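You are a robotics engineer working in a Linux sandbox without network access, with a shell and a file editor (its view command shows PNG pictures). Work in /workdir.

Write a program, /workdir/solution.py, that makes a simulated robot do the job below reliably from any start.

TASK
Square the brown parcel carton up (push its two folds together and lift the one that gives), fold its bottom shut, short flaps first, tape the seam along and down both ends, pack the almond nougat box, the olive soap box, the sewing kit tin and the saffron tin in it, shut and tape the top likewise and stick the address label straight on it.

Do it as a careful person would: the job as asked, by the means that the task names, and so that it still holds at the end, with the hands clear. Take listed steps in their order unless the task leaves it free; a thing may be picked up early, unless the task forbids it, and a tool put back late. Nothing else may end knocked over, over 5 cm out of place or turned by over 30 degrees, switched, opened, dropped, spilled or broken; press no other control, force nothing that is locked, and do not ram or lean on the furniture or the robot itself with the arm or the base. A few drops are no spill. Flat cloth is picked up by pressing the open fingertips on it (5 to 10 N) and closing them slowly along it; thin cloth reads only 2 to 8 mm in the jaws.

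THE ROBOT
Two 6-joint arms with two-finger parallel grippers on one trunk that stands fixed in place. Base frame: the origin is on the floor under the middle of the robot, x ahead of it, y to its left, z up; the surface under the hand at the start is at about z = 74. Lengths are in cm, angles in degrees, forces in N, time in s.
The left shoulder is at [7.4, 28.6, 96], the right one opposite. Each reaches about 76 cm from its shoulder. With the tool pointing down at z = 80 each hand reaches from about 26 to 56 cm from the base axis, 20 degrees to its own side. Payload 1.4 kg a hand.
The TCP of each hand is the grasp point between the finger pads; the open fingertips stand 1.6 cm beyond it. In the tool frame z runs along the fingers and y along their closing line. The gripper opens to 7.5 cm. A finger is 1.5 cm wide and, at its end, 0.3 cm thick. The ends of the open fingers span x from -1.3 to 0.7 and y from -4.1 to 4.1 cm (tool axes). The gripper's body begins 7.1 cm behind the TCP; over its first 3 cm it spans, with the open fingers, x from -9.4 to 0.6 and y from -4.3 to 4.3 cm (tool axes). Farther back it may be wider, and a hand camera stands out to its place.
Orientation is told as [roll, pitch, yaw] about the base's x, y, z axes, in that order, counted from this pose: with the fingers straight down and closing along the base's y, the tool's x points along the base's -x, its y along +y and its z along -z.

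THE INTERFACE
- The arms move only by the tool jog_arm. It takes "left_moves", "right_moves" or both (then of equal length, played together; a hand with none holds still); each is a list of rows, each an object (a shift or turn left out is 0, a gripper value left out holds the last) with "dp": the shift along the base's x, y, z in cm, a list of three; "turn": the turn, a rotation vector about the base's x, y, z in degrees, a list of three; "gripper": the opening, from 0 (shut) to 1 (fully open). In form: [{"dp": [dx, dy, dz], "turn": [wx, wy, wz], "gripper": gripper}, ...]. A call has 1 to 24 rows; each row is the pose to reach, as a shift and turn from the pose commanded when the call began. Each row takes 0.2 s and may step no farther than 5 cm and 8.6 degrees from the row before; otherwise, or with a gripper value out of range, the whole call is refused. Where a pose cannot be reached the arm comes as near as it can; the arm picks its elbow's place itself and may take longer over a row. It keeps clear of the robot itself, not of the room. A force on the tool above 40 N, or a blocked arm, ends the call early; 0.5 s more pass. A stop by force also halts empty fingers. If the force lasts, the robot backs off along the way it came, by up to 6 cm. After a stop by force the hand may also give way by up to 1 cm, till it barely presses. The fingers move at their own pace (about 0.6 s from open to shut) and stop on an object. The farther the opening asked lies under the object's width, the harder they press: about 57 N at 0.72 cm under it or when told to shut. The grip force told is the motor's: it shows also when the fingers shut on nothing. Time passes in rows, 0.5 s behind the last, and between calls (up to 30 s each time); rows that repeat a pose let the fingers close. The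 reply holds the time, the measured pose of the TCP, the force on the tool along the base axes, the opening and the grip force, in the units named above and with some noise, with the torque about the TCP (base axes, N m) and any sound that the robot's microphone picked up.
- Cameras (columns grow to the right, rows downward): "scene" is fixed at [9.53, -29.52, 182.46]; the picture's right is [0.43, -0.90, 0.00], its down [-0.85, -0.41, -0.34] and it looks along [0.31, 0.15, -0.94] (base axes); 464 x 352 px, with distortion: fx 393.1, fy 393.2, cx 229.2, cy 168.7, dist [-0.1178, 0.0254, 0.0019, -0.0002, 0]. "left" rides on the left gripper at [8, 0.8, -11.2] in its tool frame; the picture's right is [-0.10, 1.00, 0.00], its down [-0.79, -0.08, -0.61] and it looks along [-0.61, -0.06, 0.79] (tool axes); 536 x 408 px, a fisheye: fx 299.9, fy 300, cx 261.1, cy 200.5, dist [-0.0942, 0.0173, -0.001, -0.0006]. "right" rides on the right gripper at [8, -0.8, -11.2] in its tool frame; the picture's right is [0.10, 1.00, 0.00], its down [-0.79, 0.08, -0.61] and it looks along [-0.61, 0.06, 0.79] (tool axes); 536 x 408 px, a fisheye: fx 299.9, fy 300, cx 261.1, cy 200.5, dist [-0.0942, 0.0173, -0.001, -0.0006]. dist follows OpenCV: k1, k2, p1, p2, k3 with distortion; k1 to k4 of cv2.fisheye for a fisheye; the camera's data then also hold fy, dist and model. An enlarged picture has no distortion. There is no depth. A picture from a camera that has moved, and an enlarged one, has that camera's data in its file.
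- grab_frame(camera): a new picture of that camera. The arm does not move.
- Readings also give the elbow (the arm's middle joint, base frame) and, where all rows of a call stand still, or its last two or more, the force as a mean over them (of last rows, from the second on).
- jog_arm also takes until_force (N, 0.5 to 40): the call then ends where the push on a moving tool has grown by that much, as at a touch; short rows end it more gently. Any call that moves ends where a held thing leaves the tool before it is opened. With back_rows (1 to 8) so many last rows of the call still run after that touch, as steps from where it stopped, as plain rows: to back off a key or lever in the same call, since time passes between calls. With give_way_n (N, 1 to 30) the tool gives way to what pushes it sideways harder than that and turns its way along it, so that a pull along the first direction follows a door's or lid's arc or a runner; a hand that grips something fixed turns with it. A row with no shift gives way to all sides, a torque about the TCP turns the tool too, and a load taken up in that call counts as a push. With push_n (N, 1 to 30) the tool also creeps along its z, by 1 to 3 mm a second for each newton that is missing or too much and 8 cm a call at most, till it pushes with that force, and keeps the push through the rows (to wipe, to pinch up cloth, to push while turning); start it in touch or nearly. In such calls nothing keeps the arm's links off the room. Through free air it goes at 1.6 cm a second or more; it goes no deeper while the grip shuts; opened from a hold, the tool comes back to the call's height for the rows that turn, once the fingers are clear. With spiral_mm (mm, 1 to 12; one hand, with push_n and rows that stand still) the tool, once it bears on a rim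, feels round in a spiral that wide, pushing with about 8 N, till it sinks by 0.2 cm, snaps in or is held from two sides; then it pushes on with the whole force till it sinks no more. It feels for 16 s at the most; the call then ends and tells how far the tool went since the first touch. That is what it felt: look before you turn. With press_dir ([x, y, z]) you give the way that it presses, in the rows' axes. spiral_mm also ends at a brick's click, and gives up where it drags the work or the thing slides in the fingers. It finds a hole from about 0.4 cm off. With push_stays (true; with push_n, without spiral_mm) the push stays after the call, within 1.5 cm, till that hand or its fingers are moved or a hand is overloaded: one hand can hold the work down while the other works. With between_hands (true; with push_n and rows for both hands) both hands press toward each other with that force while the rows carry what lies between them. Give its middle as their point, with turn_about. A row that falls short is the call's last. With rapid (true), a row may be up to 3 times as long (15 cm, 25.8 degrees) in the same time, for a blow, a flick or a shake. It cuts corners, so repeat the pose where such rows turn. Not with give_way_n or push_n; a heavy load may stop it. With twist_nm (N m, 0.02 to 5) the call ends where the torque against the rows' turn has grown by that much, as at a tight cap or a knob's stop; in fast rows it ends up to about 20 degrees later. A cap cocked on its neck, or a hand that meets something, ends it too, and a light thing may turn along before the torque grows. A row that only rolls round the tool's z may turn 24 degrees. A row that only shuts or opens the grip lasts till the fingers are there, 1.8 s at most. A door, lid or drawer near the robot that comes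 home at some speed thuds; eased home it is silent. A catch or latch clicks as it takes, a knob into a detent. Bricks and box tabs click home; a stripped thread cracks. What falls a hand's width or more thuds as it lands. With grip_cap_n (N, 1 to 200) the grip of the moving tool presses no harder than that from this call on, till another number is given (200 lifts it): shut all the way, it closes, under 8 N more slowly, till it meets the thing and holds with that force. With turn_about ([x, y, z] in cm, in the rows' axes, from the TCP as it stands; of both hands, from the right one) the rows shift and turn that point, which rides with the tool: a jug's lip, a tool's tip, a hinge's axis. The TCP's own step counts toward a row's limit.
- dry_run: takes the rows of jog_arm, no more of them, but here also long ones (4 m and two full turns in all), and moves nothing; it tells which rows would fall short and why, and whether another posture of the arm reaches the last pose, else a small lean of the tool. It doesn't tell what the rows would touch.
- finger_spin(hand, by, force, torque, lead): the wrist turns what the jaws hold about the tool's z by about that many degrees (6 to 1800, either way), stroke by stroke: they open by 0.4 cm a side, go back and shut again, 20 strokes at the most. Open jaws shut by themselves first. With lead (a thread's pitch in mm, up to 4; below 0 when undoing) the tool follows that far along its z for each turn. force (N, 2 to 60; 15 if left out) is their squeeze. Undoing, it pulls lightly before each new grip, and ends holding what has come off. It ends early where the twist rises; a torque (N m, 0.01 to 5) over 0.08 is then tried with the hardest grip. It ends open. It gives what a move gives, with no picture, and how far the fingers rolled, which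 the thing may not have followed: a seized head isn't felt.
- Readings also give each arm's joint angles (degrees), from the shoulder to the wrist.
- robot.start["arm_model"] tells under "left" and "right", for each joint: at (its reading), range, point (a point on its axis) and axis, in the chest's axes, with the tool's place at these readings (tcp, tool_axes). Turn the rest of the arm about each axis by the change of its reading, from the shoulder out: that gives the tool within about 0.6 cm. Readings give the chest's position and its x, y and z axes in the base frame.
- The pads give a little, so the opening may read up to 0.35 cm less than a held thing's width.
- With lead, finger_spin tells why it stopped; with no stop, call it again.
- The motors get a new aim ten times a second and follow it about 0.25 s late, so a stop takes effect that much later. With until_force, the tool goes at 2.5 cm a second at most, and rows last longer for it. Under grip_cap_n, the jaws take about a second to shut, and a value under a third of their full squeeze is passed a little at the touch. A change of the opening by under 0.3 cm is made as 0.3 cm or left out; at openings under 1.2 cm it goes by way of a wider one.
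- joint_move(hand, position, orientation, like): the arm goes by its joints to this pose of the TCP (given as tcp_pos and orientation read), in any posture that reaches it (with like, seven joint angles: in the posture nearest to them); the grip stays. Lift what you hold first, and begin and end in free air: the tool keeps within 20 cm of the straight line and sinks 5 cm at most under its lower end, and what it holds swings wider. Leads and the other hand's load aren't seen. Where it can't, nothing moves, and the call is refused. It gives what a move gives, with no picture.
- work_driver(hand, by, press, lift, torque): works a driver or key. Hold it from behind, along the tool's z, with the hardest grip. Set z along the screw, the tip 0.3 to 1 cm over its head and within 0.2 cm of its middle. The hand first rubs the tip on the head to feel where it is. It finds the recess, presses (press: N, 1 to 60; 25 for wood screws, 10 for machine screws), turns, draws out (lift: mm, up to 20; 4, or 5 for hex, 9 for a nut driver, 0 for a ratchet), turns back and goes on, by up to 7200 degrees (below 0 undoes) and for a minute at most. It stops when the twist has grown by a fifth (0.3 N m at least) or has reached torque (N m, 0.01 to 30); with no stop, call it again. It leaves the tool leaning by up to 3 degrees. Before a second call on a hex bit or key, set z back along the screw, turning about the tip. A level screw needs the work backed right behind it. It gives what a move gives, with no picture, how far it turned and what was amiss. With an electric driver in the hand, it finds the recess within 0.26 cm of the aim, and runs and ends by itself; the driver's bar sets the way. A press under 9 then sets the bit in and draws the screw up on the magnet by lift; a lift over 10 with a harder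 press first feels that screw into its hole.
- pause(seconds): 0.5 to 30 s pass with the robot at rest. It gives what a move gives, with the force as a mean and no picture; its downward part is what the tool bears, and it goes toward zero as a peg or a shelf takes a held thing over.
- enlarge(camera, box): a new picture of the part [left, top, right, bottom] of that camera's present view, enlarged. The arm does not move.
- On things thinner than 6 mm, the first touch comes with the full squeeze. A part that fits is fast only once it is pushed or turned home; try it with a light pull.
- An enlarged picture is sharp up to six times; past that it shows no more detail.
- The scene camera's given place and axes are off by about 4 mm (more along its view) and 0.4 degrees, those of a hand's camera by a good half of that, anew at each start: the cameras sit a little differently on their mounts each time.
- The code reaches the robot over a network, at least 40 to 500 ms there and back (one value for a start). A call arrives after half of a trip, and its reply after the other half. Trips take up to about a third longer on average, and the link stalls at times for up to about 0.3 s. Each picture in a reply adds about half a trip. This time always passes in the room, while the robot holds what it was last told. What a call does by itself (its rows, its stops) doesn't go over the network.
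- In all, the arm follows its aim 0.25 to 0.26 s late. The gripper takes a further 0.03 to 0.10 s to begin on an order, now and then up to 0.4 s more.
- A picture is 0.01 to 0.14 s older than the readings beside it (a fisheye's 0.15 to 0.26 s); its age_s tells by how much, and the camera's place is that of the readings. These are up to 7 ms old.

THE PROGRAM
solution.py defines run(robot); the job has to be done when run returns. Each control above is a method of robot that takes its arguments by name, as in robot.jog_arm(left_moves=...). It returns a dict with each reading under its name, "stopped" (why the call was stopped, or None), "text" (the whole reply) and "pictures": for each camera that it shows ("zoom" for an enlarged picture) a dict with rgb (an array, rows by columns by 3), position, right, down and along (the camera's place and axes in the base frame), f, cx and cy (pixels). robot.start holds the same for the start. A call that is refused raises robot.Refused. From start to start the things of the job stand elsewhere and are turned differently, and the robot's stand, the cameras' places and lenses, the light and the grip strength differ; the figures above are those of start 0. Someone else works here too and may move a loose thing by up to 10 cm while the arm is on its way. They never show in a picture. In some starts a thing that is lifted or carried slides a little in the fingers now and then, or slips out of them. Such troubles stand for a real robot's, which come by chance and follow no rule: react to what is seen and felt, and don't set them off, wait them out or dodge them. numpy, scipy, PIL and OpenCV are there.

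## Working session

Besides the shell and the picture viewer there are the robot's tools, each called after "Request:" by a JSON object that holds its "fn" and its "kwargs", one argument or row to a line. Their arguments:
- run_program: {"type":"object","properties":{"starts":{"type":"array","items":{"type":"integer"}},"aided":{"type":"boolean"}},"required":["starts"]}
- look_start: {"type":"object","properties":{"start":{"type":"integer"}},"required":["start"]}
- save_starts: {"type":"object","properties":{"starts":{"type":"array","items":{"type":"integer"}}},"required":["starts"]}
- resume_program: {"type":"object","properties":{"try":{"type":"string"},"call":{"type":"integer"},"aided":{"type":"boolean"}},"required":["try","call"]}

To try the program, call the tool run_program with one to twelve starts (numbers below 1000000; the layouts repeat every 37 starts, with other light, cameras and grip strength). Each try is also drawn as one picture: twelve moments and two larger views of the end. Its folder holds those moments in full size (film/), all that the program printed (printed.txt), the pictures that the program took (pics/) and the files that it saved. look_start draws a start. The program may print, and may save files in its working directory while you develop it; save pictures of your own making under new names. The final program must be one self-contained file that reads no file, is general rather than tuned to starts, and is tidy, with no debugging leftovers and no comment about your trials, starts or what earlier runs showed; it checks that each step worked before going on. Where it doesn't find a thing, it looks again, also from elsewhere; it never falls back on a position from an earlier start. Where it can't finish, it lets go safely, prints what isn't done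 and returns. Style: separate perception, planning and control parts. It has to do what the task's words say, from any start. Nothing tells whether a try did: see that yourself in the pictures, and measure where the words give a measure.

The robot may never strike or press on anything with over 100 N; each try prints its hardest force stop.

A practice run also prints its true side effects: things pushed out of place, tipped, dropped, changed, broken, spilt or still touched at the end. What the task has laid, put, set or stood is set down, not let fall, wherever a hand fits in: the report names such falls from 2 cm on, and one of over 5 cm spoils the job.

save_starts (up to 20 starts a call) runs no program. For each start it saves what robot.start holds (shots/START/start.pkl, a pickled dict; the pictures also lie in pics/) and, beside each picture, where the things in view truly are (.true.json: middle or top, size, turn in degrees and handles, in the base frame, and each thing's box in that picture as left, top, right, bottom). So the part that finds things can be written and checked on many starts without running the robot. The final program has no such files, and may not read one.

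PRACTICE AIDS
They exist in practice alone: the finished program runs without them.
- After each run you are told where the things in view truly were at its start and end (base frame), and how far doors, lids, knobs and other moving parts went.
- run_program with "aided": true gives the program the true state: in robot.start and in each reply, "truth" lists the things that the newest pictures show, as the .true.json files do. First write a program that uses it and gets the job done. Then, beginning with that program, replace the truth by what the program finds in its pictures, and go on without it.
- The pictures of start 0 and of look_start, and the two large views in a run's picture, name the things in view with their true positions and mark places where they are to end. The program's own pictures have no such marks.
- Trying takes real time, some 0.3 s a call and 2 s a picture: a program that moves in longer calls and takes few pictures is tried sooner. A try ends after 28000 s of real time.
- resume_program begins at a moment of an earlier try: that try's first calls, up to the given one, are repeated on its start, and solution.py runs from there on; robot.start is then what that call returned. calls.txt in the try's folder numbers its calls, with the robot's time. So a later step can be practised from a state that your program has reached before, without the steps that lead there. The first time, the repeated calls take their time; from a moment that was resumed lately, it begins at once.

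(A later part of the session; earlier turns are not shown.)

```bash
cd /workdir && cat prog/g_job.py
```

```text
# ======================================================================================
# The job, step by step
# ======================================================================================

# --------------------------------------------------------------------------------------
# Squaring up
# --------------------------------------------------------------------------------------

def pop(arms, eyes, place, firmness):
    """Push the folds together, lift the right one and push on till the carton gives. Returns its left fold, or None."""
    room = arms.room
    stays = False
    for attempt in range(4):
        flat = room.poses["flat"]
        offset = plan_fold_hold(room, flat)
        arms.travel(beside_folds(flat, offset, 7), grip=dict.fromkeys(HANDS, 0))
        if stays or attempt == 3:
            break
        stays = eyes.flat_stays()
    yaw, left, place = yaw_of(flat[:3, 0]), apply(flat, (offset, FLAT / 2, 0)), place + offset * EX
    clear = left + max(TRUNK_FRONT + 2 - apply(flat, (-WALL / 2 - FLAP, -FLAT / 2, 0))[0], 0) * flat[:3, 0]

    def held(share, force, lift, leans, first=clear):
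        turned, at = yaw * (1 - share), first + share * (place - first)
        return squeezing(at, at + FLAT * unit(FLAT * heading(turned - 90) + lift * EZ), force, turned, leans, (2, 2 * (lift == 0)))

    arms.move(together([beside_folds(flat, offset, -0.7)]), step=1.5)
    slope = 14 + 4 * firmness
    for way in ([held(0, 0, 0, (0, 0), left), held(0, 9, 0, (0, 4), left)], [held(0, 9, 0, (0, 8)), held(0, 9, 3, (0, slope))],
                [held(share, 9, 7, (29 * share ** 2, slope)) for share in (0, 0.25, 0.5, 0.75, 1)]):
        arms.move(together(way), step=1.5, turn=4.0)
        if abs(arms.span() - FLAT) > 3:
            bears = arms.aim["right"][1, 3] - arms.at("right")[1, 3] > 0.9 and arms.fingertip("right")[2] > TABLE + 2
            return vec(*arms.fingertip("left")[:2], TABLE) if bears and abs(yaw) < 8 and 34 < arms.span() < FLAT else None
    widest = arms.span() + 0.06 * 9
    for force, leans in ((14, (29, 6)), (18, (29, -4)), (21, (32, -12)), (24, (37, -15)), (27, (42, -18)), (30, (46, -18)), (33, (48, -18))):
        stop = arms.move(together([held(1, force, 7.5, leans)]), step=1.5, turn=4.0)
        width = arms.span() + 0.06 * force
        if stop or arms.span() < 36:
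            break
        if width < widest - 0.6:
            return place
        widest = max(widest, width)
    return None


def press_over(arms, left, first, seconds):
    """Press the tube's corner well past square and hold it there, since the creases spring back."""
    arms.move({"right": [unfolding(left, angle, 0)["right"] for angle in range(first, 151, 5)]}, step=2)
    arms.wait(seconds)
    back = [unfolding(left, angle, 0)["right"] for angle in range(140, 79, -10)]
    arms.move({"right": back + [shifted(back[-1], (0, -8, 6))]}, step=2)


def square_up(arms, eyes):
    room = arms.room
    start, end = squaring_places(room)
    for attempt in range(4):
        left = pop(arms, eyes, start, attempt)
        if left is not None:
            break
        arms.move({hand: [shifted(arms.at(hand), 5 * EZ)] for hand in HANDS})
        eyes.flat()
    else:
        raise Failure("the flat carton does not give")
    room.take("flat")
    forces = [(28, 18), (33, 10), (40, 6), (50, 4)] + [(angle, 3 if angle < 90 else 1.5) for angle in range(55, 101, 5)]
    shift = vec(np.clip(left[0], end[0] - 3, end[0] + 3), *end[1:]) - left
    arms.move(together([unfolding(left + np.clip((angle - 50) / 45, 0, 1) * shift, angle, force) for angle, force in forces]), step=2)
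    left = left + shift
    off = shifted(arms.aim["left"], (0, 4, 2))
    arms.move({"left": [off, shifted(off, (-2, 5, 8)), pose((34, end[1] + 24, 97), down(0, 0, -20))]}, hold=0)
    press_over(arms, left, 105, 25)
    room.carton = Carton((end[0], end[1] - LONG / 2, 0, 0))
    for attempt in range(3):
        eyes.carton()
        corner = 90 - room.carton.skew
        if corner > 89.5 or attempt == 2:
            break
        left = vec(*room.carton.place[:2], TABLE) + (LONG + SHORT * cosd(corner)) / 2 * EY
        arms.travel({"right": shifted(unfolding(left, corner, 0)["right"], (0, -5, 3))})
        press_over(arms, left, int(corner), 45)
    if not 80 < corner < 105:
        raise Failure("the carton does not stay square")


# --------------------------------------------------------------------------------------
# Moving the carton
# --------------------------------------------------------------------------------------

def carry(arms, place):
    """Pinch the far flap, raise the carton by it if it lies, and stand it at this place."""
    room, lying = arms.room, arms.room.carton.place[3] < 45
    cartons = glide(room.carton, place, 10 if lying else 5)
    before, *way, after = plan_carry(room, cartons)
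    lifted = [arms.bearing("right", shifted(T, 0.8 * EZ), [(1.2 * EZ, carton.T[:3, 3])]) for T, carton in zip(way, cartons)]
    arms.travel({"right": before}, grip={"right": 6.0})
    arms.move({"right": way[:1]}, step=1.5)
    if lying:
        arms.grip("right", 0, 4, hold=6)
        if arms.opening("right") < 0.15:
            arms.grip("right", 6.0)
            arms.move({"right": [before]})
            return
        arms.move({"right": lifted[1:4]}, step=1.2, turn=4.0)
    arms.grip("right", 0, 35, hold=5)
    arms.move({"right": lifted[3 * lying:]}, step=2.0, turn=4.0)
    arms.move({"right": [shifted(way[-1], -0.3 * EZ)]}, step=0.6)
    room.carton = cartons[-1]
    arms.grip("right", 3.5)
    arms.move({"right": [after]})


def stand_at(arms, eyes, place, leeway=1.0):
    for attempt in range(4):
        astray = arms.room.carton.place - place
        if max(np.hypot(*astray[:2]), abs(astray[2]) / 2) < leeway + 0.5 * attempt and astray[3] == 0:
            return
        carry(arms, place - (attempt > 0) * 0.5 * np.clip(astray, -3, 3) * (1, 1, 1, 0))
        eyes.carton()
    if arms.room.carton.place[3] < 45:
        raise Failure("the carton does not stand up")


def swing_over(arms, aside):
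    """Lift the carton between two fingertips, this far off its middle, so that it swings over; set it down on its side."""
    room, first = arms.room, arms.room.carton
    last = Carton(first.place * (1, 1, 0.5, 0) + (4, 0, 0, 0), 0, 90)
    last = last.moved(free_place(room, last, 2.5))
    start, end = apply(first.T, (-aside, 0, 0.2)), apply(last.T, (aside, 0, -0.2))
    aloft = vec(*end[:2], TABLE + 21)
    hold = plan_end_holds(room, [(start, first), (aloft, last), (end, last)])
    arms.travel(hold(start, first.yaw, 0, 3), grip=dict.fromkeys(HANDS, 0))
    arms.move(together([hold(start, first.yaw, force) for force in (0, 7, 15)] + [hold(start + 1.5 * EZ, first.yaw, 15)]),
              step=1.0, turn=3, grip_cap_n=200)
    if abs(arms.span() - LONG) > 2:
        arms.move(together([hold(start, first.yaw, 0), hold(start, first.yaw, 0, 4)]), step=1.2, turn=3)
    else:
        arms.move(together([hold(aloft + 0.7 * (start - aloft) * (1, 1, 0), first.yaw, 15), hold(aloft, last.yaw, 15)]), step=1.2, hold=3)
        arms.move(together([hold(end + 3 * EZ, last.yaw, 15), hold(end, last.yaw, 15)]), step=1.0)
        arms.move(together([hold(end, last.yaw, 0), hold(end, last.yaw, 0, 3)]), step=1.2, turn=3)
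        room.carton = last


def lay_down(arms, eyes):
    for aside in (5.0, 4.5, 5.5, 5.0):
        swing_over(arms, aside)
        if not eyes.bottom_up(eyes.carton()) and arms.room.carton.lower:
            return
        settle(arms, eyes, 1.5)
    raise Failure("the carton does not swing over")


def slide(arms, eyes, place):
    """Slide the carton, once it is stiff, to this place between two fingertips."""
    room = arms.room
    stations = [(apply(carton.T, (0, 0, 1.5)), carton) for carton in glide(room.carton, place, 5)]
    hold, way = plan_end_holds(room, stations[::2]), [(middle, carton.yaw) for middle, carton in stations]
    arms.travel(hold(*way[0], 0, 3), grip=dict.fromkeys(HANDS, 0))
    arms.move(together([hold(*way[0], 0)] + [hold(*station, 9) for station in way]), step=1.2, turn=3, hold=2, grip_cap_n=200)
    arms.move(together([hold(*way[-1], 0), hold(*way[-1], 0, 3)]), step=1.2, turn=3)
    room.carton = room.carton.moved(place)
    eyes.carton()


def settle(arms, eyes, leeway):
    """Slide the carton back to the work spot if it has strayed and has less room where it is."""
    room = arms.room
    spot, spares = work_spot(room, room.carton.lower), Workplace(room, room.carton.lower).spares
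    for attempt in range(2):
        astray = room.carton.place - spot
        cramped = min(spares(room.carton.place)) < min(*spares(spot), 1.0) - leeway / 2
        if max(np.hypot(*astray[:2]), abs(astray[2]) / 2.5) < (1 + attempt / 2) * leeway * (1 if cramped else 2.5):
            return
        slide(arms, eyes, spot)


def turn_parcel(arms, eyes):
    """Slide the parcel round till its seam runs across."""
    room = arms.room
    for attempt in range(2):
        if abs(room.carton.yaw) > 12:
            slide(arms, eyes, free_place(room, room.carton.moved(room.carton.place * (1, 1, 0, 1)), 4) + (0, 0, 5, 0))


# --------------------------------------------------------------------------------------
# Folding
# --------------------------------------------------------------------------------------

SHORT_FLAPS, LONG_FLAPS = dict(left="left", right="right"), dict(left="near", right="far")
OUTSIDE, TWISTED, SPRING_BACK = -27, 50, 0.6
SHORT_REST, LONG_REST = 95, 53  # the angles to which folded flaps spring back


class Folding:
    """Bends two opposite flaps in, one with each hand."""

    def __init__(self, arms, sides, last):
        self.arms, self.sides, self.carton = arms, sides, arms.room.carton
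        self.rests = {hand: self.carton.upper[side] or -5 for hand, side in sides.items()}
        first = OUTSIDE + max(0, min(self.rests.values()))
        self.styles = plan_creasing(arms.room, sides, first, last)
        arms.travel({hand: self.bending(hand, first) for hand in HANDS}, grip=dict.fromkeys(HANDS, 0))

    def bending(self, hand, angle):
        side = self.sides[hand]
        return creasing(self.carton, hand, side, self.styles[hand], angle, crease_force(side, angle, self.rests[hand]))

    def backed(self, hand, angle):
        """Commands with which one hand bends its flap and the other takes that push up, low on its own."""
        backer = other(hand)
        push = crease_force(self.sides[hand], angle, self.rests[hand]) * cosd(angle)
        stands = self.rests[backer] + 1.5 * push
        return {hand: self.bending(hand, angle),
                backer: creasing(self.carton, backer, self.sides[backer], self.styles[backer], stands, push / cosd(stands), True)}

    def break_creases(self):
        for hand in HANDS[::-1]:
            angles = [angle for angle in (-18, -5, 4, 12, 20, 30, 40, 50, 60) if angle > self.rests[hand] - 16]
            self.arms.move(together([self.backed(hand, angle) for angle in angles]), step=1.2, turn=4.0)
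            self.rests[hand] = 30
            self.arms.move(together([self.backed(hand, angle) for angle in (45, 30, 20)]), step=1.5, turn=4.0, hold=0)

    def bend(self, first, last, hands=HANDS):
        self.arms.move({hand: [self.bending(hand, angle) for angle in range(first, last + 1, 10)] for hand in hands},
                       step=1.2, turn=4.0)
        self.carton.upper.update({self.sides[hand]: last for hand in hands})

    def let_go(self, rest, hands=HANDS):
        self.rests.update(dict.fromkeys(hands, rest))
        ways = {hand: [self.bending(hand, angle) for angle in range(self.carton.upper[self.sides[hand]] - 10, rest - 26, -10)]
                for hand in hands}
        self.arms.move({hand: way + [shifted(way[-1], 3 * EZ)] for hand, way in ways.items()}, step=2.5)
        self.carton.upper.update({self.sides[hand]: rest for hand in hands})


def fold_long_flaps(arms, eyes):
    for attempt in range(3):
        settle(arms, eyes, 1.5)
        folding = Folding(arms, LONG_FLAPS, 100)
        folding.bend(20, 100)
        arms.wait(8)
        folding.let_go(LONG_REST)
        if eyes.flaps_stay(("near", "far"), LONG_REST):
            return settle(arms, eyes, 1.0)
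    raise Failure("the long flaps do not stay folded")


def twist_in(arms, eyes, hand, side, last):
    """Pinch a flap and turn it in till its crease has given. Unlike a push, that neither shifts nor flattens the carton."""
    room, torque = arms.room, 2.25 * (LONG + SHORT - SIDES[side][1])
    for deeper in (0, 1, 1.5):
        carton = room.carton
        grip = plan_twisting(room, hand, side, last, arms.body(other(hand)).at(arms.at(other(hand))))
        grip = (*grip[:2], grip[2] - deeper, grip[3])
        arms.travel({hand: twisting(carton, hand, side, grip, 0, off=6)}, grip={hand: 4.5})
        arms.move({hand: [twisting(carton, hand, side, grip, 0)]}, step=1.5)
        arms.grip(hand, 0, 200, hold=4)
        pinched = arms.holds(hand, CARD)
        if pinched:
            arms.move({hand: [twisting(carton, hand, side, grip, angle, torque) for angle in np.linspace(10, last, 5)]}, step=1.2, turn=4.0, hold=8)
            pinched, carton.upper[side] = arms.holds(hand, CARD), round(SPRING_BACK * last)
            arms.move({hand: [twisting(carton, hand, side, grip, carton.upper[side])]}, step=1.2, turn=4.0)
        arms.grip(hand, 2.5)
        arms.move({hand: [twisting(carton, hand, side, grip, carton.upper[side], off=6)]})
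        if pinched:
            return
        carton.upper[side] = 0
        eyes.carton(hand)
    raise Failure(f"the {side} flap slips from the fingers")


def start_short_flaps(arms, eyes):
    for side in ("right", "left"):
        twist_in(arms, eyes, "left", side, 45)
        eyes.carton()
    if arms.room.carton.lower:
        settle(arms, eyes, 1.5)
    folding = Folding(arms, SHORT_FLAPS, 140)
    folding.break_creases()
    return folding


def fold_bottom(arms, eyes):
    stand_at(arms, eyes, work_spot(arms.room, 0), 2.5)
    folding = start_short_flaps(arms, eyes)
    for attempt in range(3):
        folding.bend(20, 140)
        arms.wait(8)
        folding.let_go(SHORT_REST)
        if eyes.flaps_stay(("left", "right"), SHORT_REST):
            break
        folding = Folding(arms, SHORT_FLAPS, 140)
    else:
        raise Failure("the short flaps do not stay folded")
    for side in ("far", "near"):
        twist_in(arms, eyes, "right", side, TWISTED)
        eyes.carton()
    fold_long_flaps(arms, eyes)


def fold_top(arms, eyes):
    """The goods keep the left short flap from being folded over, so a finger holds it under the long ones."""
    room = arms.room
    eyes.carton()
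    folding = start_short_flaps(arms, eyes)
    folding.bend(20, 110)
    folding.bend(120, 140, ["right"])
    arms.wait(10)
    folding.let_go(SHORT_REST, ["right"])
    style = plan_holding(room, TWISTED)
    for side in ("far", "near"):
        arms.move({"left": [holding(room.carton, style, 7)]}, step=1.2, turn=4.0)
< truncated lines 316-320 >
...ton.upper["left"] = 90
    eyes.carton()
    fold_long_flaps(arms, eyes)


# --------------------------------------------------------------------------------------
# Taping
# --------------------------------------------------------------------------------------

def hover(arms, eyes, hand, name, plan, opening):
    """Bring a hand over a thing and look at it, from there or else from afar, till the thing is where it was thought to be."""
    confirmed = False
    for attempt in range(6):
        expected, (above, at) = arms.room.poses[name], plan()
        arms.travel({hand: above}, grip={hand: opening})
        seen = eyes.close_look(hand, name)
        if seen is None and confirmed:
            return above, at
        if seen is None:
            arms.park()
            confirmed = np.less(apart(expected, eyes.find(name)), (1.5, 8)).all()
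        elif np.less(apart(expected, seen), (1.5, 8)).all():
            return seen @ inv(expected) @ above, seen @ inv(expected) @ at
    raise Failure(f"the {name} does not stay in sight")


def pick(arms, eyes, hand, name, plan, opening, width, force):
    """Close a hand on a thing, which may be moved up to the last. Returns the poses above it and at it."""
    for attempt in range(5):
        above, at = hover(arms, eyes, hand, name, plan, opening)
        expected = arms.room.poses[name]
        arms.move({hand: [above, at]}, step=1.5, hold=2, until_force=20)
        seen = eyes.close_look(hand, name)
        slack = (opening - width) / 2 + 0.3
        if arms.at(hand)[2, 3] < at[2, 3] + 0.9 and (seen is None or np.less(apart(expected, seen), (1 + slack, 14)).all()):
            arms.grip(hand, 0, force, hold=5)
            if arms.holds(hand, width):
                arms.room.put(name, expected)
                return above, at
            arms.grip(hand, opening)
        arms.move({hand: [above]})
    raise Failure(f"the {name} does not come into the hand")


def take_gun(arms, eyes):
    """Take the gun lightly by the end of its handle, let it swing down as the hand tips up, and clamp it. Returns the grip."""
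    room = arms.room

    def plan():
        return [at_handle(apply(room.poses["gun"], (-10.3, HANDLE[1], up)), yaw_of(room.poses["gun"][:3, 0])) for up in (7, 0)]

    arms.park("right")
    x, y, _ = pick(arms, eyes, "left", "gun", plan, 5.5, HANDLE_WIDTH, 15)[1][:3, 3]
    lay = room.take("gun")
    if room.gun_home is None or apart(lay, room.gun_home)[0] > 5:
        room.gun_home = lay
    way = [at_handle(vec(x + share * (54 - x), y, z), yaw_of(lay[:3, 0]), lean, force) for share, z, lean, force in
           ((0, 82, 0, 2), (0.1, 91, 10, 2), (0.3, 99, 30, 3), (0.5, 106, 55, 4), (0.8, 111, 90, 4), (1, 116, 118, 4))]
    arms.move({"left": way[:3]}, step=1.5, turn=4)
    arms.carrying("left", weight=(GUN_WEIGHT, np.zeros(3)))
    arms.move({"left": way[3:]}, step=1.5, turn=4, hold=3)
    arms.grip("left", 0, 200, hold=3)
    if not arms.holds("left", HANDLE_WIDTH):
        arms.carrying("left")
        room.put("gun", lay)
        return None
    grip = eyes.gun_grip(UPRIGHT_GRIP, 5)
    arms.carrying("left", placed(inv(grip), GUN_BODY), (GUN_WEIGHT, apply(inv(grip), GUN_MIDDLE)))
    return grip


def return_gun(arms, eyes, grip):
    """Let the gun swing part of the way back in the fingers, stand its nose on the table and lay it down."""
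    home = arms.room.gun_home
    yaw, nose = yaw_of(home[:3, 0]), apply(home, (15.3, 0, -GUN_HEIGHT / 2))
    y = apply(home, HANDLE)[1]

    def hanging(x, z, lean):
        return at_handle(vec(x, y, z), yaw, lean, GUN_WEIGHT)

    def lowering(tilt, lean, force, up=0.0):
        return at_handle(apply(turn_about(nose, home[:3, 1], tilt), handle) + up * EZ, yaw, lean, force)

    arms.travel({"left": pose((52, y, 114), down(yaw, 95))})
    arms.carrying("left")
    arms.grip("left", 0, 15, hold=3)
    arms.move({"left": [hanging(48, 108, 60)]}, step=1.5, turn=4, hold=0)
    for force in (15, 11, 8):
        arms.move({"left": [hanging(45, 106, 28)]}, step=1.5, turn=4, hold=3, grip={"left": 0}, grip_cap_n=force)
        arms.grip("left", 0, 200, hold=3)
        grip = eyes.gun_grip(pose(grip[:3, 3], rot(EY, 38)), 14)
        bend = 180 - rotvec(grip[:3, :3])[1]
        if bend < 151:
            break
    handle, tilt = apply(home, (grip[0, 3] - 0.5, HANDLE[1], 0)), np.clip(bend - 74, 60, 70)
    arms.move({"left": [lowering(tilt, bend - tilt, 6, 5), lowering(tilt, bend - tilt, 1)]}, step=1.5, turn=4, hold=2)
    arms.move({"left": [lowering(54, bend - tilt - 10, -1), lowering(45, 45, -1)]}, step=1.5, turn=4, grip={"left": 0}, grip_cap_n=18)
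    arms.move({"left": [lowering(tilt, lean, 0) for tilt, lean in ((35, 24), (25, 8), (12, 0), (0, 0))]}, step=1.5, turn=4, hold=2)
    arms.grip("left", 5.5)
    arms.move({"left": [at_handle(handle + 8 * EZ, yaw)]})
    arms.room.put("gun", home)


class Taping:
    """Runs the gun in the left hand along the seam while the right hand holds the carton."""

    def __init__(self, arms, eyes, grip):
        self.arms, self.eyes, self.carton = arms, eyes, arms.room.carton
        self.grip, self.aside = grip, 0.0
        self.across, self.ahead = self.carton.T[:3, 0], -self.carton.T[:3, 1]

    def astray(self, station):
        """From where the roller should be to where it is, by the arm's readings."""
        return apply(self.arms.at("left") @ inv(self.grip), ROLLER) - apply(seam_station(self.carton, *station)[0], ROLLER)

    def roll(self, stations, **options):
        way = [shifted(rolling(self.carton, self.grip, *station), self.aside * self.across) for station in stations]
        self.arms.move({"left": way}, **{"step": 1.0, "turn": 4.0, "hold": 0, **options})
        return self.astray(stations[-1])

    def lay(self, stations, **options):
        """Roll on, steering back to the seam."""
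        astray = self.roll(stations, **options)
        if np.linalg.norm(astray) > 3.5:
            raise Failure("the tape gun has left the seam")
        self.aside -= 0.7 * astray @ self.across
        return astray

    def line_up(self, station, bias=0.0):
        for attempt in range(3):
            beside = self.roll([station], step=1.5, hold=1) @ self.across - bias
            if abs(beside) < 0.25:
                break
            self.aside -= beside

    def sight(self, swing, height=None):
        """Learn from the scene camera how far the gun has swung across the seam."""
        seen, tool = self.eyes.sight_roller(self.grip, swing, height), self.arms.at("left")
        if seen is not None:
            roller = apply(tool @ inv(self.grip), ROLLER)
            lever = np.cross(tool[:3, 1], roller - tool[:3, 3]) @ self.across
            self.grip = self.grip @ pose(R=rot(EY, -math.degrees((seen - roller) @ self.across / lever)))

    def feel(self, station, outward, give):
        """Learn the same from a face that the roller bears on. The arm gives way somewhat more than it reads."""
        error = np.clip(self.astray(station) @ outward + give, -1.5, 1.5)
        self.grip = inv(shifted(self.arms.at("left") @ inv(self.grip), -error * outward)) @ self.arms.at("left")

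    def first_wall(self):
        self.roll([OVER_FIRST], step=2.5, hold=2)
        self.sight(5)
        self.roll([ABOVE_FIRST], step=2.0, hold=3)
        self.grip = self.eyes.gun_grip(self.grip, 0.5)
        self.sight(2.5)
        self.line_up(BEFORE_FIRST, 0.3)
        self.roll([ON_FIRST], hold=1)
        self.feel(ON_FIRST, -self.ahead, 0.7)
        self.lay(UP_FIRST_WALL[:1])

    def mount_top(self):
        """Come over the corner and set the roller down just beyond it."""
        way = UP_FIRST_WALL[1:]
        for attempt in range(3):
            along, *rest = ONTO_TOP
            aim = along = along + 0.8 * attempt
            for _ in range(3):
                short = along - aim - self.roll(way + [(aim, *rest, 0, 1.6)], hold=1) @ self.ahead
                aim, way = aim + short, []
                if abs(short) < 0.4:
                    break
            if self.roll([(aim - short, *rest, 6)], hold=1)[2] > -1.8:
                return
            way = [ABOVE_FIRST]
        raise Failure("the roller does not get onto the carton")

    def last_wall(self):
        self.feel(SECOND_HALF[-1], EZ, 0.35)
        self.roll(OFF_TOP)
        self.line_up(BEFORE_LAST)
        self.lay(DOWN_LAST_WALL)
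        self.roll(CUT, step=2)

    def run(self):
        arms, carton = self.arms, self.carton
        arms.travel({"left": seam_station(carton, *OVER_FIRST)[0] @ self.grip})
        seam, edge = plan_taping(arms.room, carton.shut(), self.grip)
        arms.travel({"right": seam_hold(carton, *seam, 0, 8.5)}, grip={"right": 7.5})
        arms.move({"right": [seam_hold(carton, *seam, force, off) for force, off in ((0, 5), (8, 3.5), (12, 0))]}, step=1.2)
        arms.room.carton = carton.shut()
        self.first_wall()
        self.mount_top()
        self.lay([MIDWAY])
        self.feel(MIDWAY, EZ, 0.35)
        arms.move({"right": [seam_hold(carton, *seam, 0, 0), seam_hold(carton, *seam, 0, 3)]}, step=2, hold=0)
        arms.move({"right": [edge_hold(carton, *edge, force, off) for force, off in ((0, 3), (0, 0), (12, 0))]}, step=2, grip={"right": 0})
        for station in SECOND_HALF:
            self.sight(2.5, carton.T[2, 3] + TOP + ROLLER_RADIUS)
            self.lay([station])
        self.last_wall()
        self.roll([(-8, 0, ON_TOP, -8, 0, 7)], step=3)
        arms.move({"right": [edge_hold(carton, *edge, 0, 4)]})
        arms.park("right")


def tape_seam(arms, eyes):
    for attempt in range(3):
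        grip = take_gun(arms, eyes)
        if grip is None:
            continue
        try:
            Taping(arms, eyes, grip).run()
        except Failure as trouble:
            print("Taping broke off:", trouble)
            back_off(arms)
        if arms.holds("left", HANDLE_WIDTH):
            return_gun(arms, eyes, grip)
        arms.carrying("left")
        taped = eyes.taped()
        arms.park()
        eyes.find("gun")
        if taped:
            return
        settle(arms, eyes, 1.0)
    raise Failure("the tape does not cover the seam")


def back_off(arms):
    """Lift both hands from whatever they touch."""
    for hand in HANDS[::-1]:
        arms.move({hand: [arms.bearing(hand, shifted(arms.at(hand), up * EZ)) for up in (0, 8)]}, step=1.5)
    arms.park("right")


# --------------------------------------------------------------------------------------
# Packing and labelling
# --------------------------------------------------------------------------------------

def turn_over(arms, eyes):
    lay_down(arms, eyes)
    stand_at(arms, eyes, work_spot(arms.room, 90), 6)
    settle(arms, eyes, 1.0)


def pack(arms, eyes, name):
    room, (width, length, _) = arms.room, GOODS[name]
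    for attempt in range(3):
        above, at = pick(arms, eyes, "right", name, lambda: plan_fetching(room, name), 7.5, width, 14)
        arms.carrying("right", placed(inv(at) @ room.take(name), np.array([(0, y, 0, width / 2) for y in (1 - length / 2, 0, length / 2 - 1)])))
        stow = stowing(room.carton, *SLOTS[name])
        arms.move({"right": [above]}, step=1.5)
        if arms.holds("right", width):
            arms.travel({"right": stow[0]})
        if arms.holds("right", width):
            arms.move({"right": stow[1:]}, step=1.5, hold=2)
            arms.grip("right", width + 1.1)
            arms.carrying("right")
            arms.move({"right": stow[-2::-1]}, step=2)
            if eyes.packed(name) or not eyes.astray(name):
                return
        else:
            arms.carrying("right")
            if not eyes.astray(name):
                arms.travel({"right": stow[0]}, grip={"right": 7.5})
                if eyes.packed(name):
                    return
                eyes.find(name)
    raise Failure(f"the {name} does not get into the carton")


def take_label(arms, eyes):
    """Peel the label off its feeder and hold it over the parcel. Returns its place there, and the grip and tilt for laying it."""
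    room = arms.room
    for attempt in range(3):
        arms.travel({"left": plan_viewing(room, "left", room.poses["label"][:3, 3], 22)}, grip={"left": 4.5})
        if eyes.close_look("left", "label") is None:
            arms.park()
            eyes.find("label")
            continue
        label = room.poses["label"]
        grip, tilt, (side, *lay) = plan_labelling(room)
        pinch = shifted(label_grip(label, *grip, *tilt), 0.9 * EZ + 0.5 * attempt * label[:3, 0])
        arms.travel({"left": shifted(pinch, -4 * label[:3, 0])})
        arms.move({"left": [pinch]}, step=1, hold=2)
        arms.grip("left", 0, 200, hold=4)
        arms.move({"left": [shifted(pinch, up * EZ - back * label[:3, 0]) for up, back in ((1.5, 1), (5, 1), (11, 0))]}, step=0.8)
        place = label_place(room.carton, side)
        arms.travel({"left": laying(place, *grip, *lay, 10)})
        motion = eyes.held_label(shifted(place, arms.fingertip("left") - apply(place, (1.5 - LABEL[0] / 2, 0, 0))))
        if motion is not None:
            return place, inv(motion) @ place, (*grip, *lay)
        if not eyes.shows("label"):
            return place, place, (*grip, *lay)
    raise Failure("the label does not come off its feeder")


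def stick_label(arms, eyes):
    room = arms.room
    turn_parcel(arms, eyes)
    arms.park("right")
    place, aim, hold = take_label(arms, eyes)
    R = plan_smoothing(room, place, arms.body("left").at(laying(aim, *hold, 1.2)))
    arms.travel({"right": smoothing(place, R, 9, 0, 0, 6)}, grip={"right": 0})
    arms.move({"left": [laying(aim, *hold, height) for height in (10, 7, 5.5, 4, 2.5, 1.2)]}, step=0.5, hold=2)
    arms.move({"right": [smoothing(place, R, 3.5, 0, *press) for press in ((0, 3), (0, 0), (6, 0))]}, step=1.5)
    arms.grip("left", 0.9)
    arms.move({"left": [shifted(arms.aim["left"], up * EZ - back * place[:3, 0]) for up, back in ((0, 4), (5, 7))]}, step=0.7)
    arms.park("left")
    spots = [(0, 0), (-4.2, 0), (-4.2, 2.6), (0, 2.6), (4.2, 2.6), (4.2, -2.6), (0, -2.6), (-4.2, -2.6)]
    arms.move({"right": [smoothing(place, R, 3.5, 0, 0, 2)] + [
        smoothing(place, R, *spot, *press) for spot in spots for press in ((0, 2), (0, 0), (6, 0), (6, 0), (0, 0), (0, 2))]}, step=1.5)
    eyes.carton()
    stuck = eyes.stuck_label(place)
    if stuck is None or abs(wrap(yaw_of(stuck[:3, 0]) - room.carton.yaw, 90)) > 8:
        raise Failure("the label does not lie straight on the parcel")


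STEPS = [("look the table over", lambda arms, eyes: eyes.survey()), ("square the carton up", square_up),
         ("fold the bottom shut", fold_bottom), ("tape the bottom", tape_seam), ("turn the carton over", turn_over),
         *[(f"pack the {name}", lambda arms, eyes, name=name: pack(arms, eyes, name)) for name in GOODS],
         ("fold the top shut", fold_top), ("tape the top", tape_seam), ("stick the label on", stick_label)]
```

View /workdir/runs/138_start41/film.png

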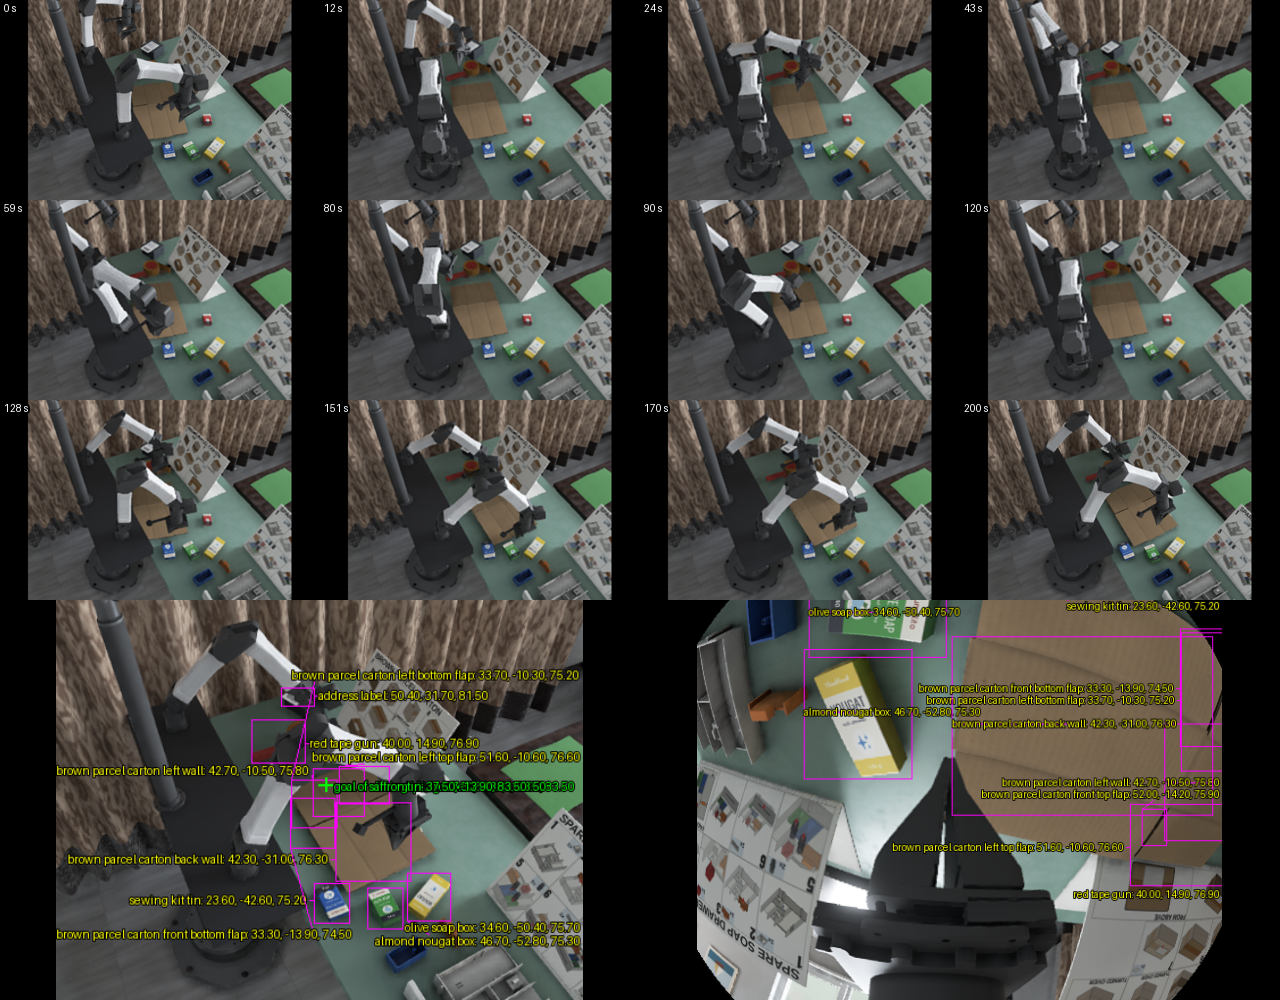

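```bash
cd /workdir && cat prog/d_plan.py prog/e_control.py
```

```text
# ======================================================================================
# Planning: the robot is a set of balls, the room a set of blocks
# ======================================================================================

FINGER_END = np.array([(x, y, 1.6) for x in (-1.3, 0.7) for y in (-0.3, 0.3)])
FINGER = ((1.6, -1.3, 0.2), (0.0, -1.8, 0.6), (-1.5, -2.5, 1.2), (-3.5, -4.5, 1.8), (-5.5, -7.3, 2.4))  # z, x, thickness
HAND_BODY = np.array(
    [(x, y, -8.6, 1.5) for x in (-7.9, -4.4, -0.9) for y in (-2.8, 0, 2.8)]
    + [(x, y, -7.2, 0.1) for x in (-9.3, -7, -4.4, -2, 0.5) for y in (-4.2, 4.2)]
    + [(-9.3, y, -7.2, 0.1) for y in (-2, 0, 2)]
    + [(-4.4, 0, -12.5, 3.7), (-4.4, 0, -16.6, 3.7), (1, 0, -12, 1.7), (4, 0, -12, 1.5), (8, 0, -11.7, 2.0)])
WRIST_BODY = np.array([(7.4, 0, 6.5, 3.0), (0, 0, 0, 3.7)] + [(9.8, y, z, 0.5) for y in (-2.4, 2.4) for z in (6.5, 9)])
UPPER_ARM_BODY = np.array([(0, 0, z, 4.2) for z in (0, 7, 14, 20, 26.4)])
FOREARM_BODY = np.array([(x, 0, 6, 3.7) for x in (3, 7, 11, 15, 20, 24.5)])
ELBOW_GUARD = np.array([(3, 0, 5.3, 7.2), (11, 0, 5, 4.6)])  # the robot keeps its other arm this far off


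def finger_balls(opening, tips):
    return np.array([(x, side * (opening / 2 + thick), z, 0.1) for z, back, thick in FINGER[0 if tips else 2:]
                     for x in (0.6, back / 2, back) for side in (-1, 1)])


class Body:
    """One arm with its hand at some opening, and whatever it holds (balls in the tool frame)."""

    def __init__(self, hand, opening=0.0, held=None, tips=True):
        self.hand = hand
        self.tool = np.vstack([finger_balls(opening, tips), HAND_BODY] + ([] if held is None else [held]))

    def at_joints(self, q):
        _, shoulder, elbow, pitch, _, tcp = arm_frames(self.hand, q)
        return np.vstack([placed(tcp, self.tool), placed(pitch, WRIST_BODY), placed(elbow, FOREARM_BODY),
                          placed(shoulder, UPPER_ARM_BODY), placed(elbow, ELBOW_GUARD)])

    def at(self, T):
        return self.at_joints(joints_for(self.hand, T)[0])

    def room(self, q, obstacles):
        """How much room the arm has in this posture: to the blocks, to the other arm and to its own shoulder."""
        balls = self.at_joints(q)
        solid = balls[:-len(ELBOW_GUARD)]
        return min(obstacles.gap(solid), math.inf if obstacles.balls is None else arms_gap(balls, obstacles.balls),
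                   arms_gap(solid[:len(self.tool)], solid[-len(UPPER_ARM_BODY):]) - 0.5 if q[2] > 110 else math.inf)


def limbs(hand, T, opening):
    """The parts of an arm, each as balls whose hull covers it in a picture."""
    _, shoulder, elbow, pitch, _, _ = arm_frames(hand, joints_for(hand, T)[0])
    fingers = finger_balls(opening, True)
    return ([placed(T, part) for part in (fingers[::2], fingers[1::2], HAND_BODY[:-4], HAND_BODY[-5:-3], HAND_BODY[-3:])]
            + [placed(pitch, WRIST_BODY), placed(elbow, FOREARM_BODY), placed(shoulder, UPPER_ARM_BODY)])


TRUNK = [np.array([(x, y, 84, 0) for x in (-10, 15.5) for y in (-48, 48)]), np.array([(-8, 0, 86, 4), (-8, 0, 150, 4)])]


class Obstacles:
    """Blocks, and the balls of the other arm, to keep clear of."""

    def __init__(self, blocks, balls=None):
        self.middles = np.array([T[:3, 3] for T, _ in blocks])
        self.axes = np.array([T[:3, :3] for T, _ in blocks])
        self.halves = np.array([half for _, half in blocks])
        self.balls = balls

    def gap(self, balls):
        d = np.abs((balls[None, :, :3] - self.middles[:, None]) @ self.axes) - self.halves[:, None]
        return (np.linalg.norm(np.maximum(d, 0), axis=2) + np.minimum(d.max(axis=2), 0) - balls[:, 3]).min()


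def arms_gap(A, B):
    return (cdist(A[:, :3], B[:, :3]) - A[:, 3:] - B[:, 3]).min() - 1.0


def margin(body, stroke, enough=-99.0):
    """The least room (cm) that a stroke of (pose, obstacles) leaves to them and to the arm's limits."""
    solved = [joints_for(body.hand, T) for T, _ in stroke]
    least = min(spare for _, spare in solved) / 4
    for (q, _), (_, obstacles) in zip(solved, stroke):
        if least < enough:
            break
        least = min(least, body.room(q, obstacles))
    return least


def best_of(body, options, stroke, ample=1.5):
    """Of (cost, choice) options the choice whose stroke leaves most room for the least cost, and that room."""
    score, found = -99.0, (None, -99.0)
    for cost, choice in sorted(options, key=lambda option: option[0]):
        if ample - cost <= score:
            break
        room = margin(body, stroke(choice), score + cost)
        if min(room, ample) - cost > score:
            score, found = min(room, ample) - cost, (choice, room)
    return found


def touching(point, R, push):
    """TCP pose with the foremost corner of the shut fingertips, along push, at this point."""
    ahead = FINGER_END @ (R.T @ np.asarray(push, float))
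    weight = np.exp(6 * (ahead - ahead.max()) / np.linalg.norm(push))
    return pose(np.asarray(point, float) - R @ (weight @ FINGER_END / weight.sum()), R)


def tip_at(point, R):
    return pose(np.asarray(point, float) - R @ FINGER_END.mean(axis=0), R)


def pushing(hand, point, R, push, force):
    """Command that has the shut fingertips push along push with this force at this point."""
    return pressing(hand, touching(point, R, push), force * unit(push), point)


def joint_line(qa, qb, every):
    n = max(1, math.ceil(np.abs((qb - qa) * vec(1.6, 1.5, 1.2, 1, 1, 0.8)).max() / every))
    return [qa + (qb - qa) * k / n for k in range(1, n + 1)]


def rest_pose(hand):
    """Folded up, where the arm hides little of the table."""
    return pose((24, 29, 108), down(0, 30)) if hand == "left" else pose((18, -50, 106), down(-55, 30))


def plan_rest(room, hand, eye):
    """Where an arm hides least of the work from a camera at this place."""
    sights = np.array([(x, y, z) for x in range(26, 63, 6) for y in range(-48, 53, 5) for z in (TABLE, TABLE + 15)])
    worth = np.where(np.hypot(sights[:, 0] - 42, sights[:, 1] - 2) < 21, 1.0, 0.15 * (sights[:, 2] == TABLE))
    lines = (sights - eye) / np.linalg.norm(sights - eye, axis=1, keepdims=True)
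    body, obstacles, side = Body(hand, 7.5), Obstacles(room.blocks()), -MIRROR[hand]

    def cost(T):
        (q, spare), balls = joints_for(hand, T), body.at(T)[:-len(ELBOW_GUARD)]
        offsets = balls[:, :3] - eye
        hidden = ((offsets ** 2).sum(axis=1) - (lines @ offsets.T) ** 2 < (balls[:, 3] + 1.5) ** 2).any(axis=1)
        cramped = spare < 10 or body.room(q, obstacles) < 3.5 or side * T[1, 3] < 22
        return worth @ hidden + np.abs(q - usual).sum() / 40 + 1000 * cramped

    usual = joints_for(hand, rest_pose(hand))[0]
    return min([rest_pose(hand)] + [pose(vec(*ARM_FOOT[hand][:2], z) + radius * heading(side * turn), down(side * turn, lean))
                                    for turn in range(-20, 126, 18) for radius in (18, 26, 36, 46)
                                    for z in (98, 106, 120, 134) for lean in (0, 30, 70)], key=cost)


def within_reach(hand, T, spare=0.5):
    """A pose near this one, rather turned than shifted, that keeps the joints this far within their limits."""
    if reach(hand, T) > 0.6 * spare:
        return T
    nears = [T]
    for _ in range(8):
        q = joints_for(hand, pose(T[:3, 3], nears[-1][:3, :3]))[0]
        nears.append(arm_frames(hand, np.clip(q, JOINT_LOW + spare, JOINT_HIGH - spare))[-1])
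    return min(nears[1:], key=lambda near: np.dot(apart(near, T), (1, 0.12)))


def route(body, A, B, obstacles):
    """Joint way points from A to B through free air, and the room by which the way falls short."""
    hand = body.hand
    poses = [A, B]
    for T in (A, B):
        back = T @ pose((0, 0, -7))
        poses += [within_reach(hand, each, 5) for each in (back, shifted(back, 10 * EZ), *(shifted(T, up * EZ) for up in (6, 13, 22)))]
    side = -MIRROR[hand]
    poses += [rest_pose(hand)] + [pose((x, side * y, z), down(side * (y - 30), lean))
                                  for x, y, z, lean in ((36, 28, 100, 10), (38, 26, 112, 55), (42, 8, 112, 55))]
    solved = [joints_for(hand, T) for T in poses]
    nodes = [np.clip(q, JOINT_LOW, JOINT_HIGH) for k, (q, spare) in enumerate(solved) if k < 2 or spare > 1]
    ends = [(T[:3, 3], body.room(q, obstacles)) for T, q in zip((A, B), nodes)]

    def lack(qa, qb):
        worst = 0.0
        for q in joint_line(qa, qb, 4.0):
            tcp = arm_frames(hand, q)[-1][:3, 3]
            wanted = min([3.5] + [gap - 0.4 + 0.12 * np.linalg.norm(tcp - p) for p, gap in ends])
            worst = max(worst, wanted - body.room(q, obstacles))
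        return worst

    lacks = {}
    costs = np.array([[np.abs(qa - qb).max() + 0.3 * np.abs(qa - qb).sum() + 5 for qb in nodes] for qa in nodes])
    while True:
        before = dijkstra(costs, indices=0, return_predecessors=True)[1]
        way = [1]
        while way[0] != 0:
            way.insert(0, before[way[0]])
        edges = list(zip(way, way[1:]))
        unknown = [edge for edge in edges if edge not in lacks]
        if not unknown:
            return [nodes[k] for k in way], max(lacks[edge] for edge in edges)
        for i, j in unknown:
            lacks[i, j] = lacks[j, i] = lack(nodes[i], nodes[j])
            costs[i, j] = costs[j, i] = costs[i, j] + 400 * lacks[i, j] + 1000 * (lacks[i, j] > 1)


# ======================================================================================
# Control
# ======================================================================================

def other(hand):
    return HANDS[hand == "left"]


def together(commands):
    """A list of commands for both hands as a way for each."""
    return {hand: [command[hand] for command in commands] for hand in commands[0]}


class Arms:
    """Moves the two arms and keeps track of what they were last told."""

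    def __init__(self, robot, room):
        self.robot, self.room = robot, room
        self.state = dict(robot.start)
        BIAS.update(dict.fromkeys(HANDS, UNBIASED))
        self.aim = {hand: self.at(hand) for hand in HANDS}
        self.held = dict.fromkeys(HANDS)
        self.weight = dict.fromkeys(HANDS)
        self.rests = {hand: rest_pose(hand) for hand in HANDS}
        self.heard = []

    def reading(self, hand):
        R = Rotation.from_euler("xyz", self.state[hand + "_orientation"], degrees=True).as_matrix()
        return pose(self.state[hand + "_tcp_pos"], R @ TOOL_DOWN)

    def at(self, hand):
        return as_true(hand, self.reading(hand))

    def allow_for(self, biases):
        """From now on, reckon with these biases of the arms."""
        self.aim = {hand: as_true(hand, as_read(hand, self.aim[hand]), biases[hand]) for hand in HANDS}
        BIAS.update(biases)

    def fingertip(self, hand):
        return apply(self.at(hand), FINGER_END.mean(axis=0))

    def span(self):
        return np.linalg.norm(self.fingertip("left") - self.fingertip("right"))

    def opening(self, hand):
        return self.state[hand + "_opening"]

    def force(self, hand):
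        return vec(*self.state[hand + "_ft_force"])

    def body(self, hand, opening=None, tips=True):
        return Body(hand, self.opening(hand) if opening is None else opening, self.held[hand], tips)

    def obstacles(self, hand=None, without=()):
        """The room and, if a hand is named, the other arm as it stands."""
        balls = None if hand is None else self.body(other(hand)).at(self.at(other(hand)))
        return Obstacles(self.room.blocks(without), balls)

    def call(self, name, **arguments):
        reply = getattr(self.robot, name)(**arguments)
        self.state.update(reply)
        self.heard += [sound.strip() for sound in (reply.get("heard") or "").split(",") if sound.strip()]
        return reply

    def look(self, camera):
        return Camera(self.call("grab_frame", camera=camera)["pictures"][camera])

    def enlarge(self, camera, box):
        return Camera(self.call("enlarge", camera=camera, box=[int(b) for b in box])["pictures"]["zoom"])

    def wait(self, seconds):
        while seconds >= 0.5:
            self.call("pause", seconds=min(seconds, 30))
            seconds -= 30

    def bearing(self, hand, T, loads=()):
        """The command that holds the hand at T with what it carries, and with these further loads."""
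        carried = [] if self.weight[hand] is None else [(self.weight[hand][0] * EZ, apply(T, self.weight[hand][1]))]
        return exerting(hand, T, carried + list(loads))

    def play(self, rows, grip=None, **options):
        """Send rows of poses, as many for each hand. Returns None, or why the arms stopped short."""
        for first in range(0, len(next(iter(rows.values()))), 24):
            moves = {}
            for hand, poses in rows.items():
                A, *read = (as_read(hand, T) for T in (self.aim[hand], *poses[first:first + 24]))
                jaws = {"gripper": grip[hand] / 7.5} if grip and hand in grip else {}
                moves[hand + "_moves"] = [dict(dp=(T - A)[:3, 3].tolist(), turn=rotvec((T @ inv(A))[:3, :3]).tolist(), **jaws)
                                          for T in read]
            reply = self.call("jog_arm", **moves, **options)
            stop = reply["stopped"] or next((key for key in reply if "out of reach" in key), None)
            for hand, poses in rows.items():
                self.aim[hand] = self.bearing(hand, self.at(hand)) if stop else poses[first:first + 24][-1]
            if stop:
                return stop
        return None

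    def move(self, ways, step=3.0, turn=6.0, hold=1, grip=None, **options):
        """Go through way points, a list for each hand, on straight lines and in step with each other."""
        rows = {hand: [] for hand in ways}
        last = {hand: self.aim[hand] for hand in ways}
        for k in range(max(len(way) for way in ways.values())):
            goal = {hand: within_reach(hand, way[min(k, len(way) - 1)]) for hand, way in ways.items()}
            count = max(1, *(math.ceil(max(d / step, a / turn) - 1e-6) for d, a in
                             (apart(last[hand], goal[hand]) for hand in ways)))
            for hand in ways:
                rows[hand] += [blend(last[hand], goal[hand], (i + 1) / count) for i in range(count)]
            last = goal
        return self.play({hand: rows[hand] + [last[hand]] * hold for hand in ways}, grip, **options)

    def grip(self, hand, opening, force=200, hold=2):
        self.move({hand: [self.aim[hand]]}, hold=hold, grip={hand: opening}, grip_cap_n=force)

    def holds(self, hand, width):
        """Whether the jaws stand as they would on a thing this wide."""
        return max(width - 0.45, width / 2) < self.opening(hand) < width + 0.45

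    def carrying(self, hand, balls=None, weight=None):
        """Note the shape and the weight (N, and where it acts) of what a hand has taken up, or that it is empty."""
        self.held[hand], self.weight[hand] = balls, weight

    def park(self, *hands):
        goals = {hand: self.rests[hand] for hand in hands or HANDS if apart(self.aim[hand], self.rests[hand])[0] > 2}
        if goals:
            self.travel(goals)

    def travel(self, goals, grip=None, without=()):
        """Bring hands to these poses through free air, round whatever is in the way."""
        for attempt in range(3):
            stop = None
            for ways in self.schedule(goals, grip or {}, without):
                ways = {hand: [self.bearing(hand, arm_frames(hand, q)[-1]) for q in way] for hand, way in ways.items()}
                slow = any(self.weight[hand] for hand in ways)
                stop = stop or self.move(ways, step=3.5 if slow else 4.3, turn=5.0 if slow else 7.5, grip=grip)
            if stop is None or all(np.less(apart(self.bearing(hand, self.at(hand)), T), (3, 9)).all()
                                   or np.less(apart(self.at(hand), T), (3, 9)).all() for hand, T in goals.items()):
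                return self.true_up(goals)
        raise Failure("an arm cannot get to where it is needed")

    def true_up(self, goals):
        """In free air: take up what the readings still differ from these poses."""
        gaps = {hand: apart(self.at(hand), T) for hand, T in goals.items()}
        astray = [hand for hand, (distance, angle) in gaps.items() if distance > 0.7 or angle > 2.5]
        for hand in astray:
            self.aim[hand] = self.bearing(hand, self.at(hand))
        if astray:
            self.move({hand: [self.bearing(hand, goals[hand])] for hand in astray})

    def schedule(self, goals, grip, without):
        """Joint rows for the hands: together if they stay apart, else one after the other."""
        bodies = {hand: self.body(hand, max(self.opening(hand), grip.get(hand, 0))) for hand in HANDS}
        blocks, plans = self.room.blocks(without), []
        for order in itertools.permutations(goals):
            stands, ways, worst = {hand: self.at(hand) for hand in HANDS}, {}, 0.0
            for hand in order:
                obstacles = Obstacles(blocks, bodies[other(hand)].at(stands[other(hand)]))
                nodes, lack = route(bodies[hand], stands[hand], goals[hand], obstacles)
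                ways[hand] = [q for qa, qb in zip(nodes, nodes[1:]) for q in joint_line(qa, qb, 6.5) + [qb]][:-1]
                stands[hand], worst = goals[hand], max(worst, lack)
            plans.append((worst, ways))
            if worst < 0.3:
                break
        ways = min(plans, key=lambda plan: plan[0])[1]
        if len(ways) == 2:
            count = max(len(way) for way in ways.values())
            even = {hand: [way[math.ceil((k + 1) * len(way) / count) - 1] for k in range(count)]
                    for hand, way in ways.items()}
            if all(arms_gap(bodies["left"].at_joints(a), bodies["right"].at_joints(b)) > 2
                   for a, b in zip(even["left"], even["right"])):
                return [even]
        return [{hand: way} for hand, way in ways.items()]
```

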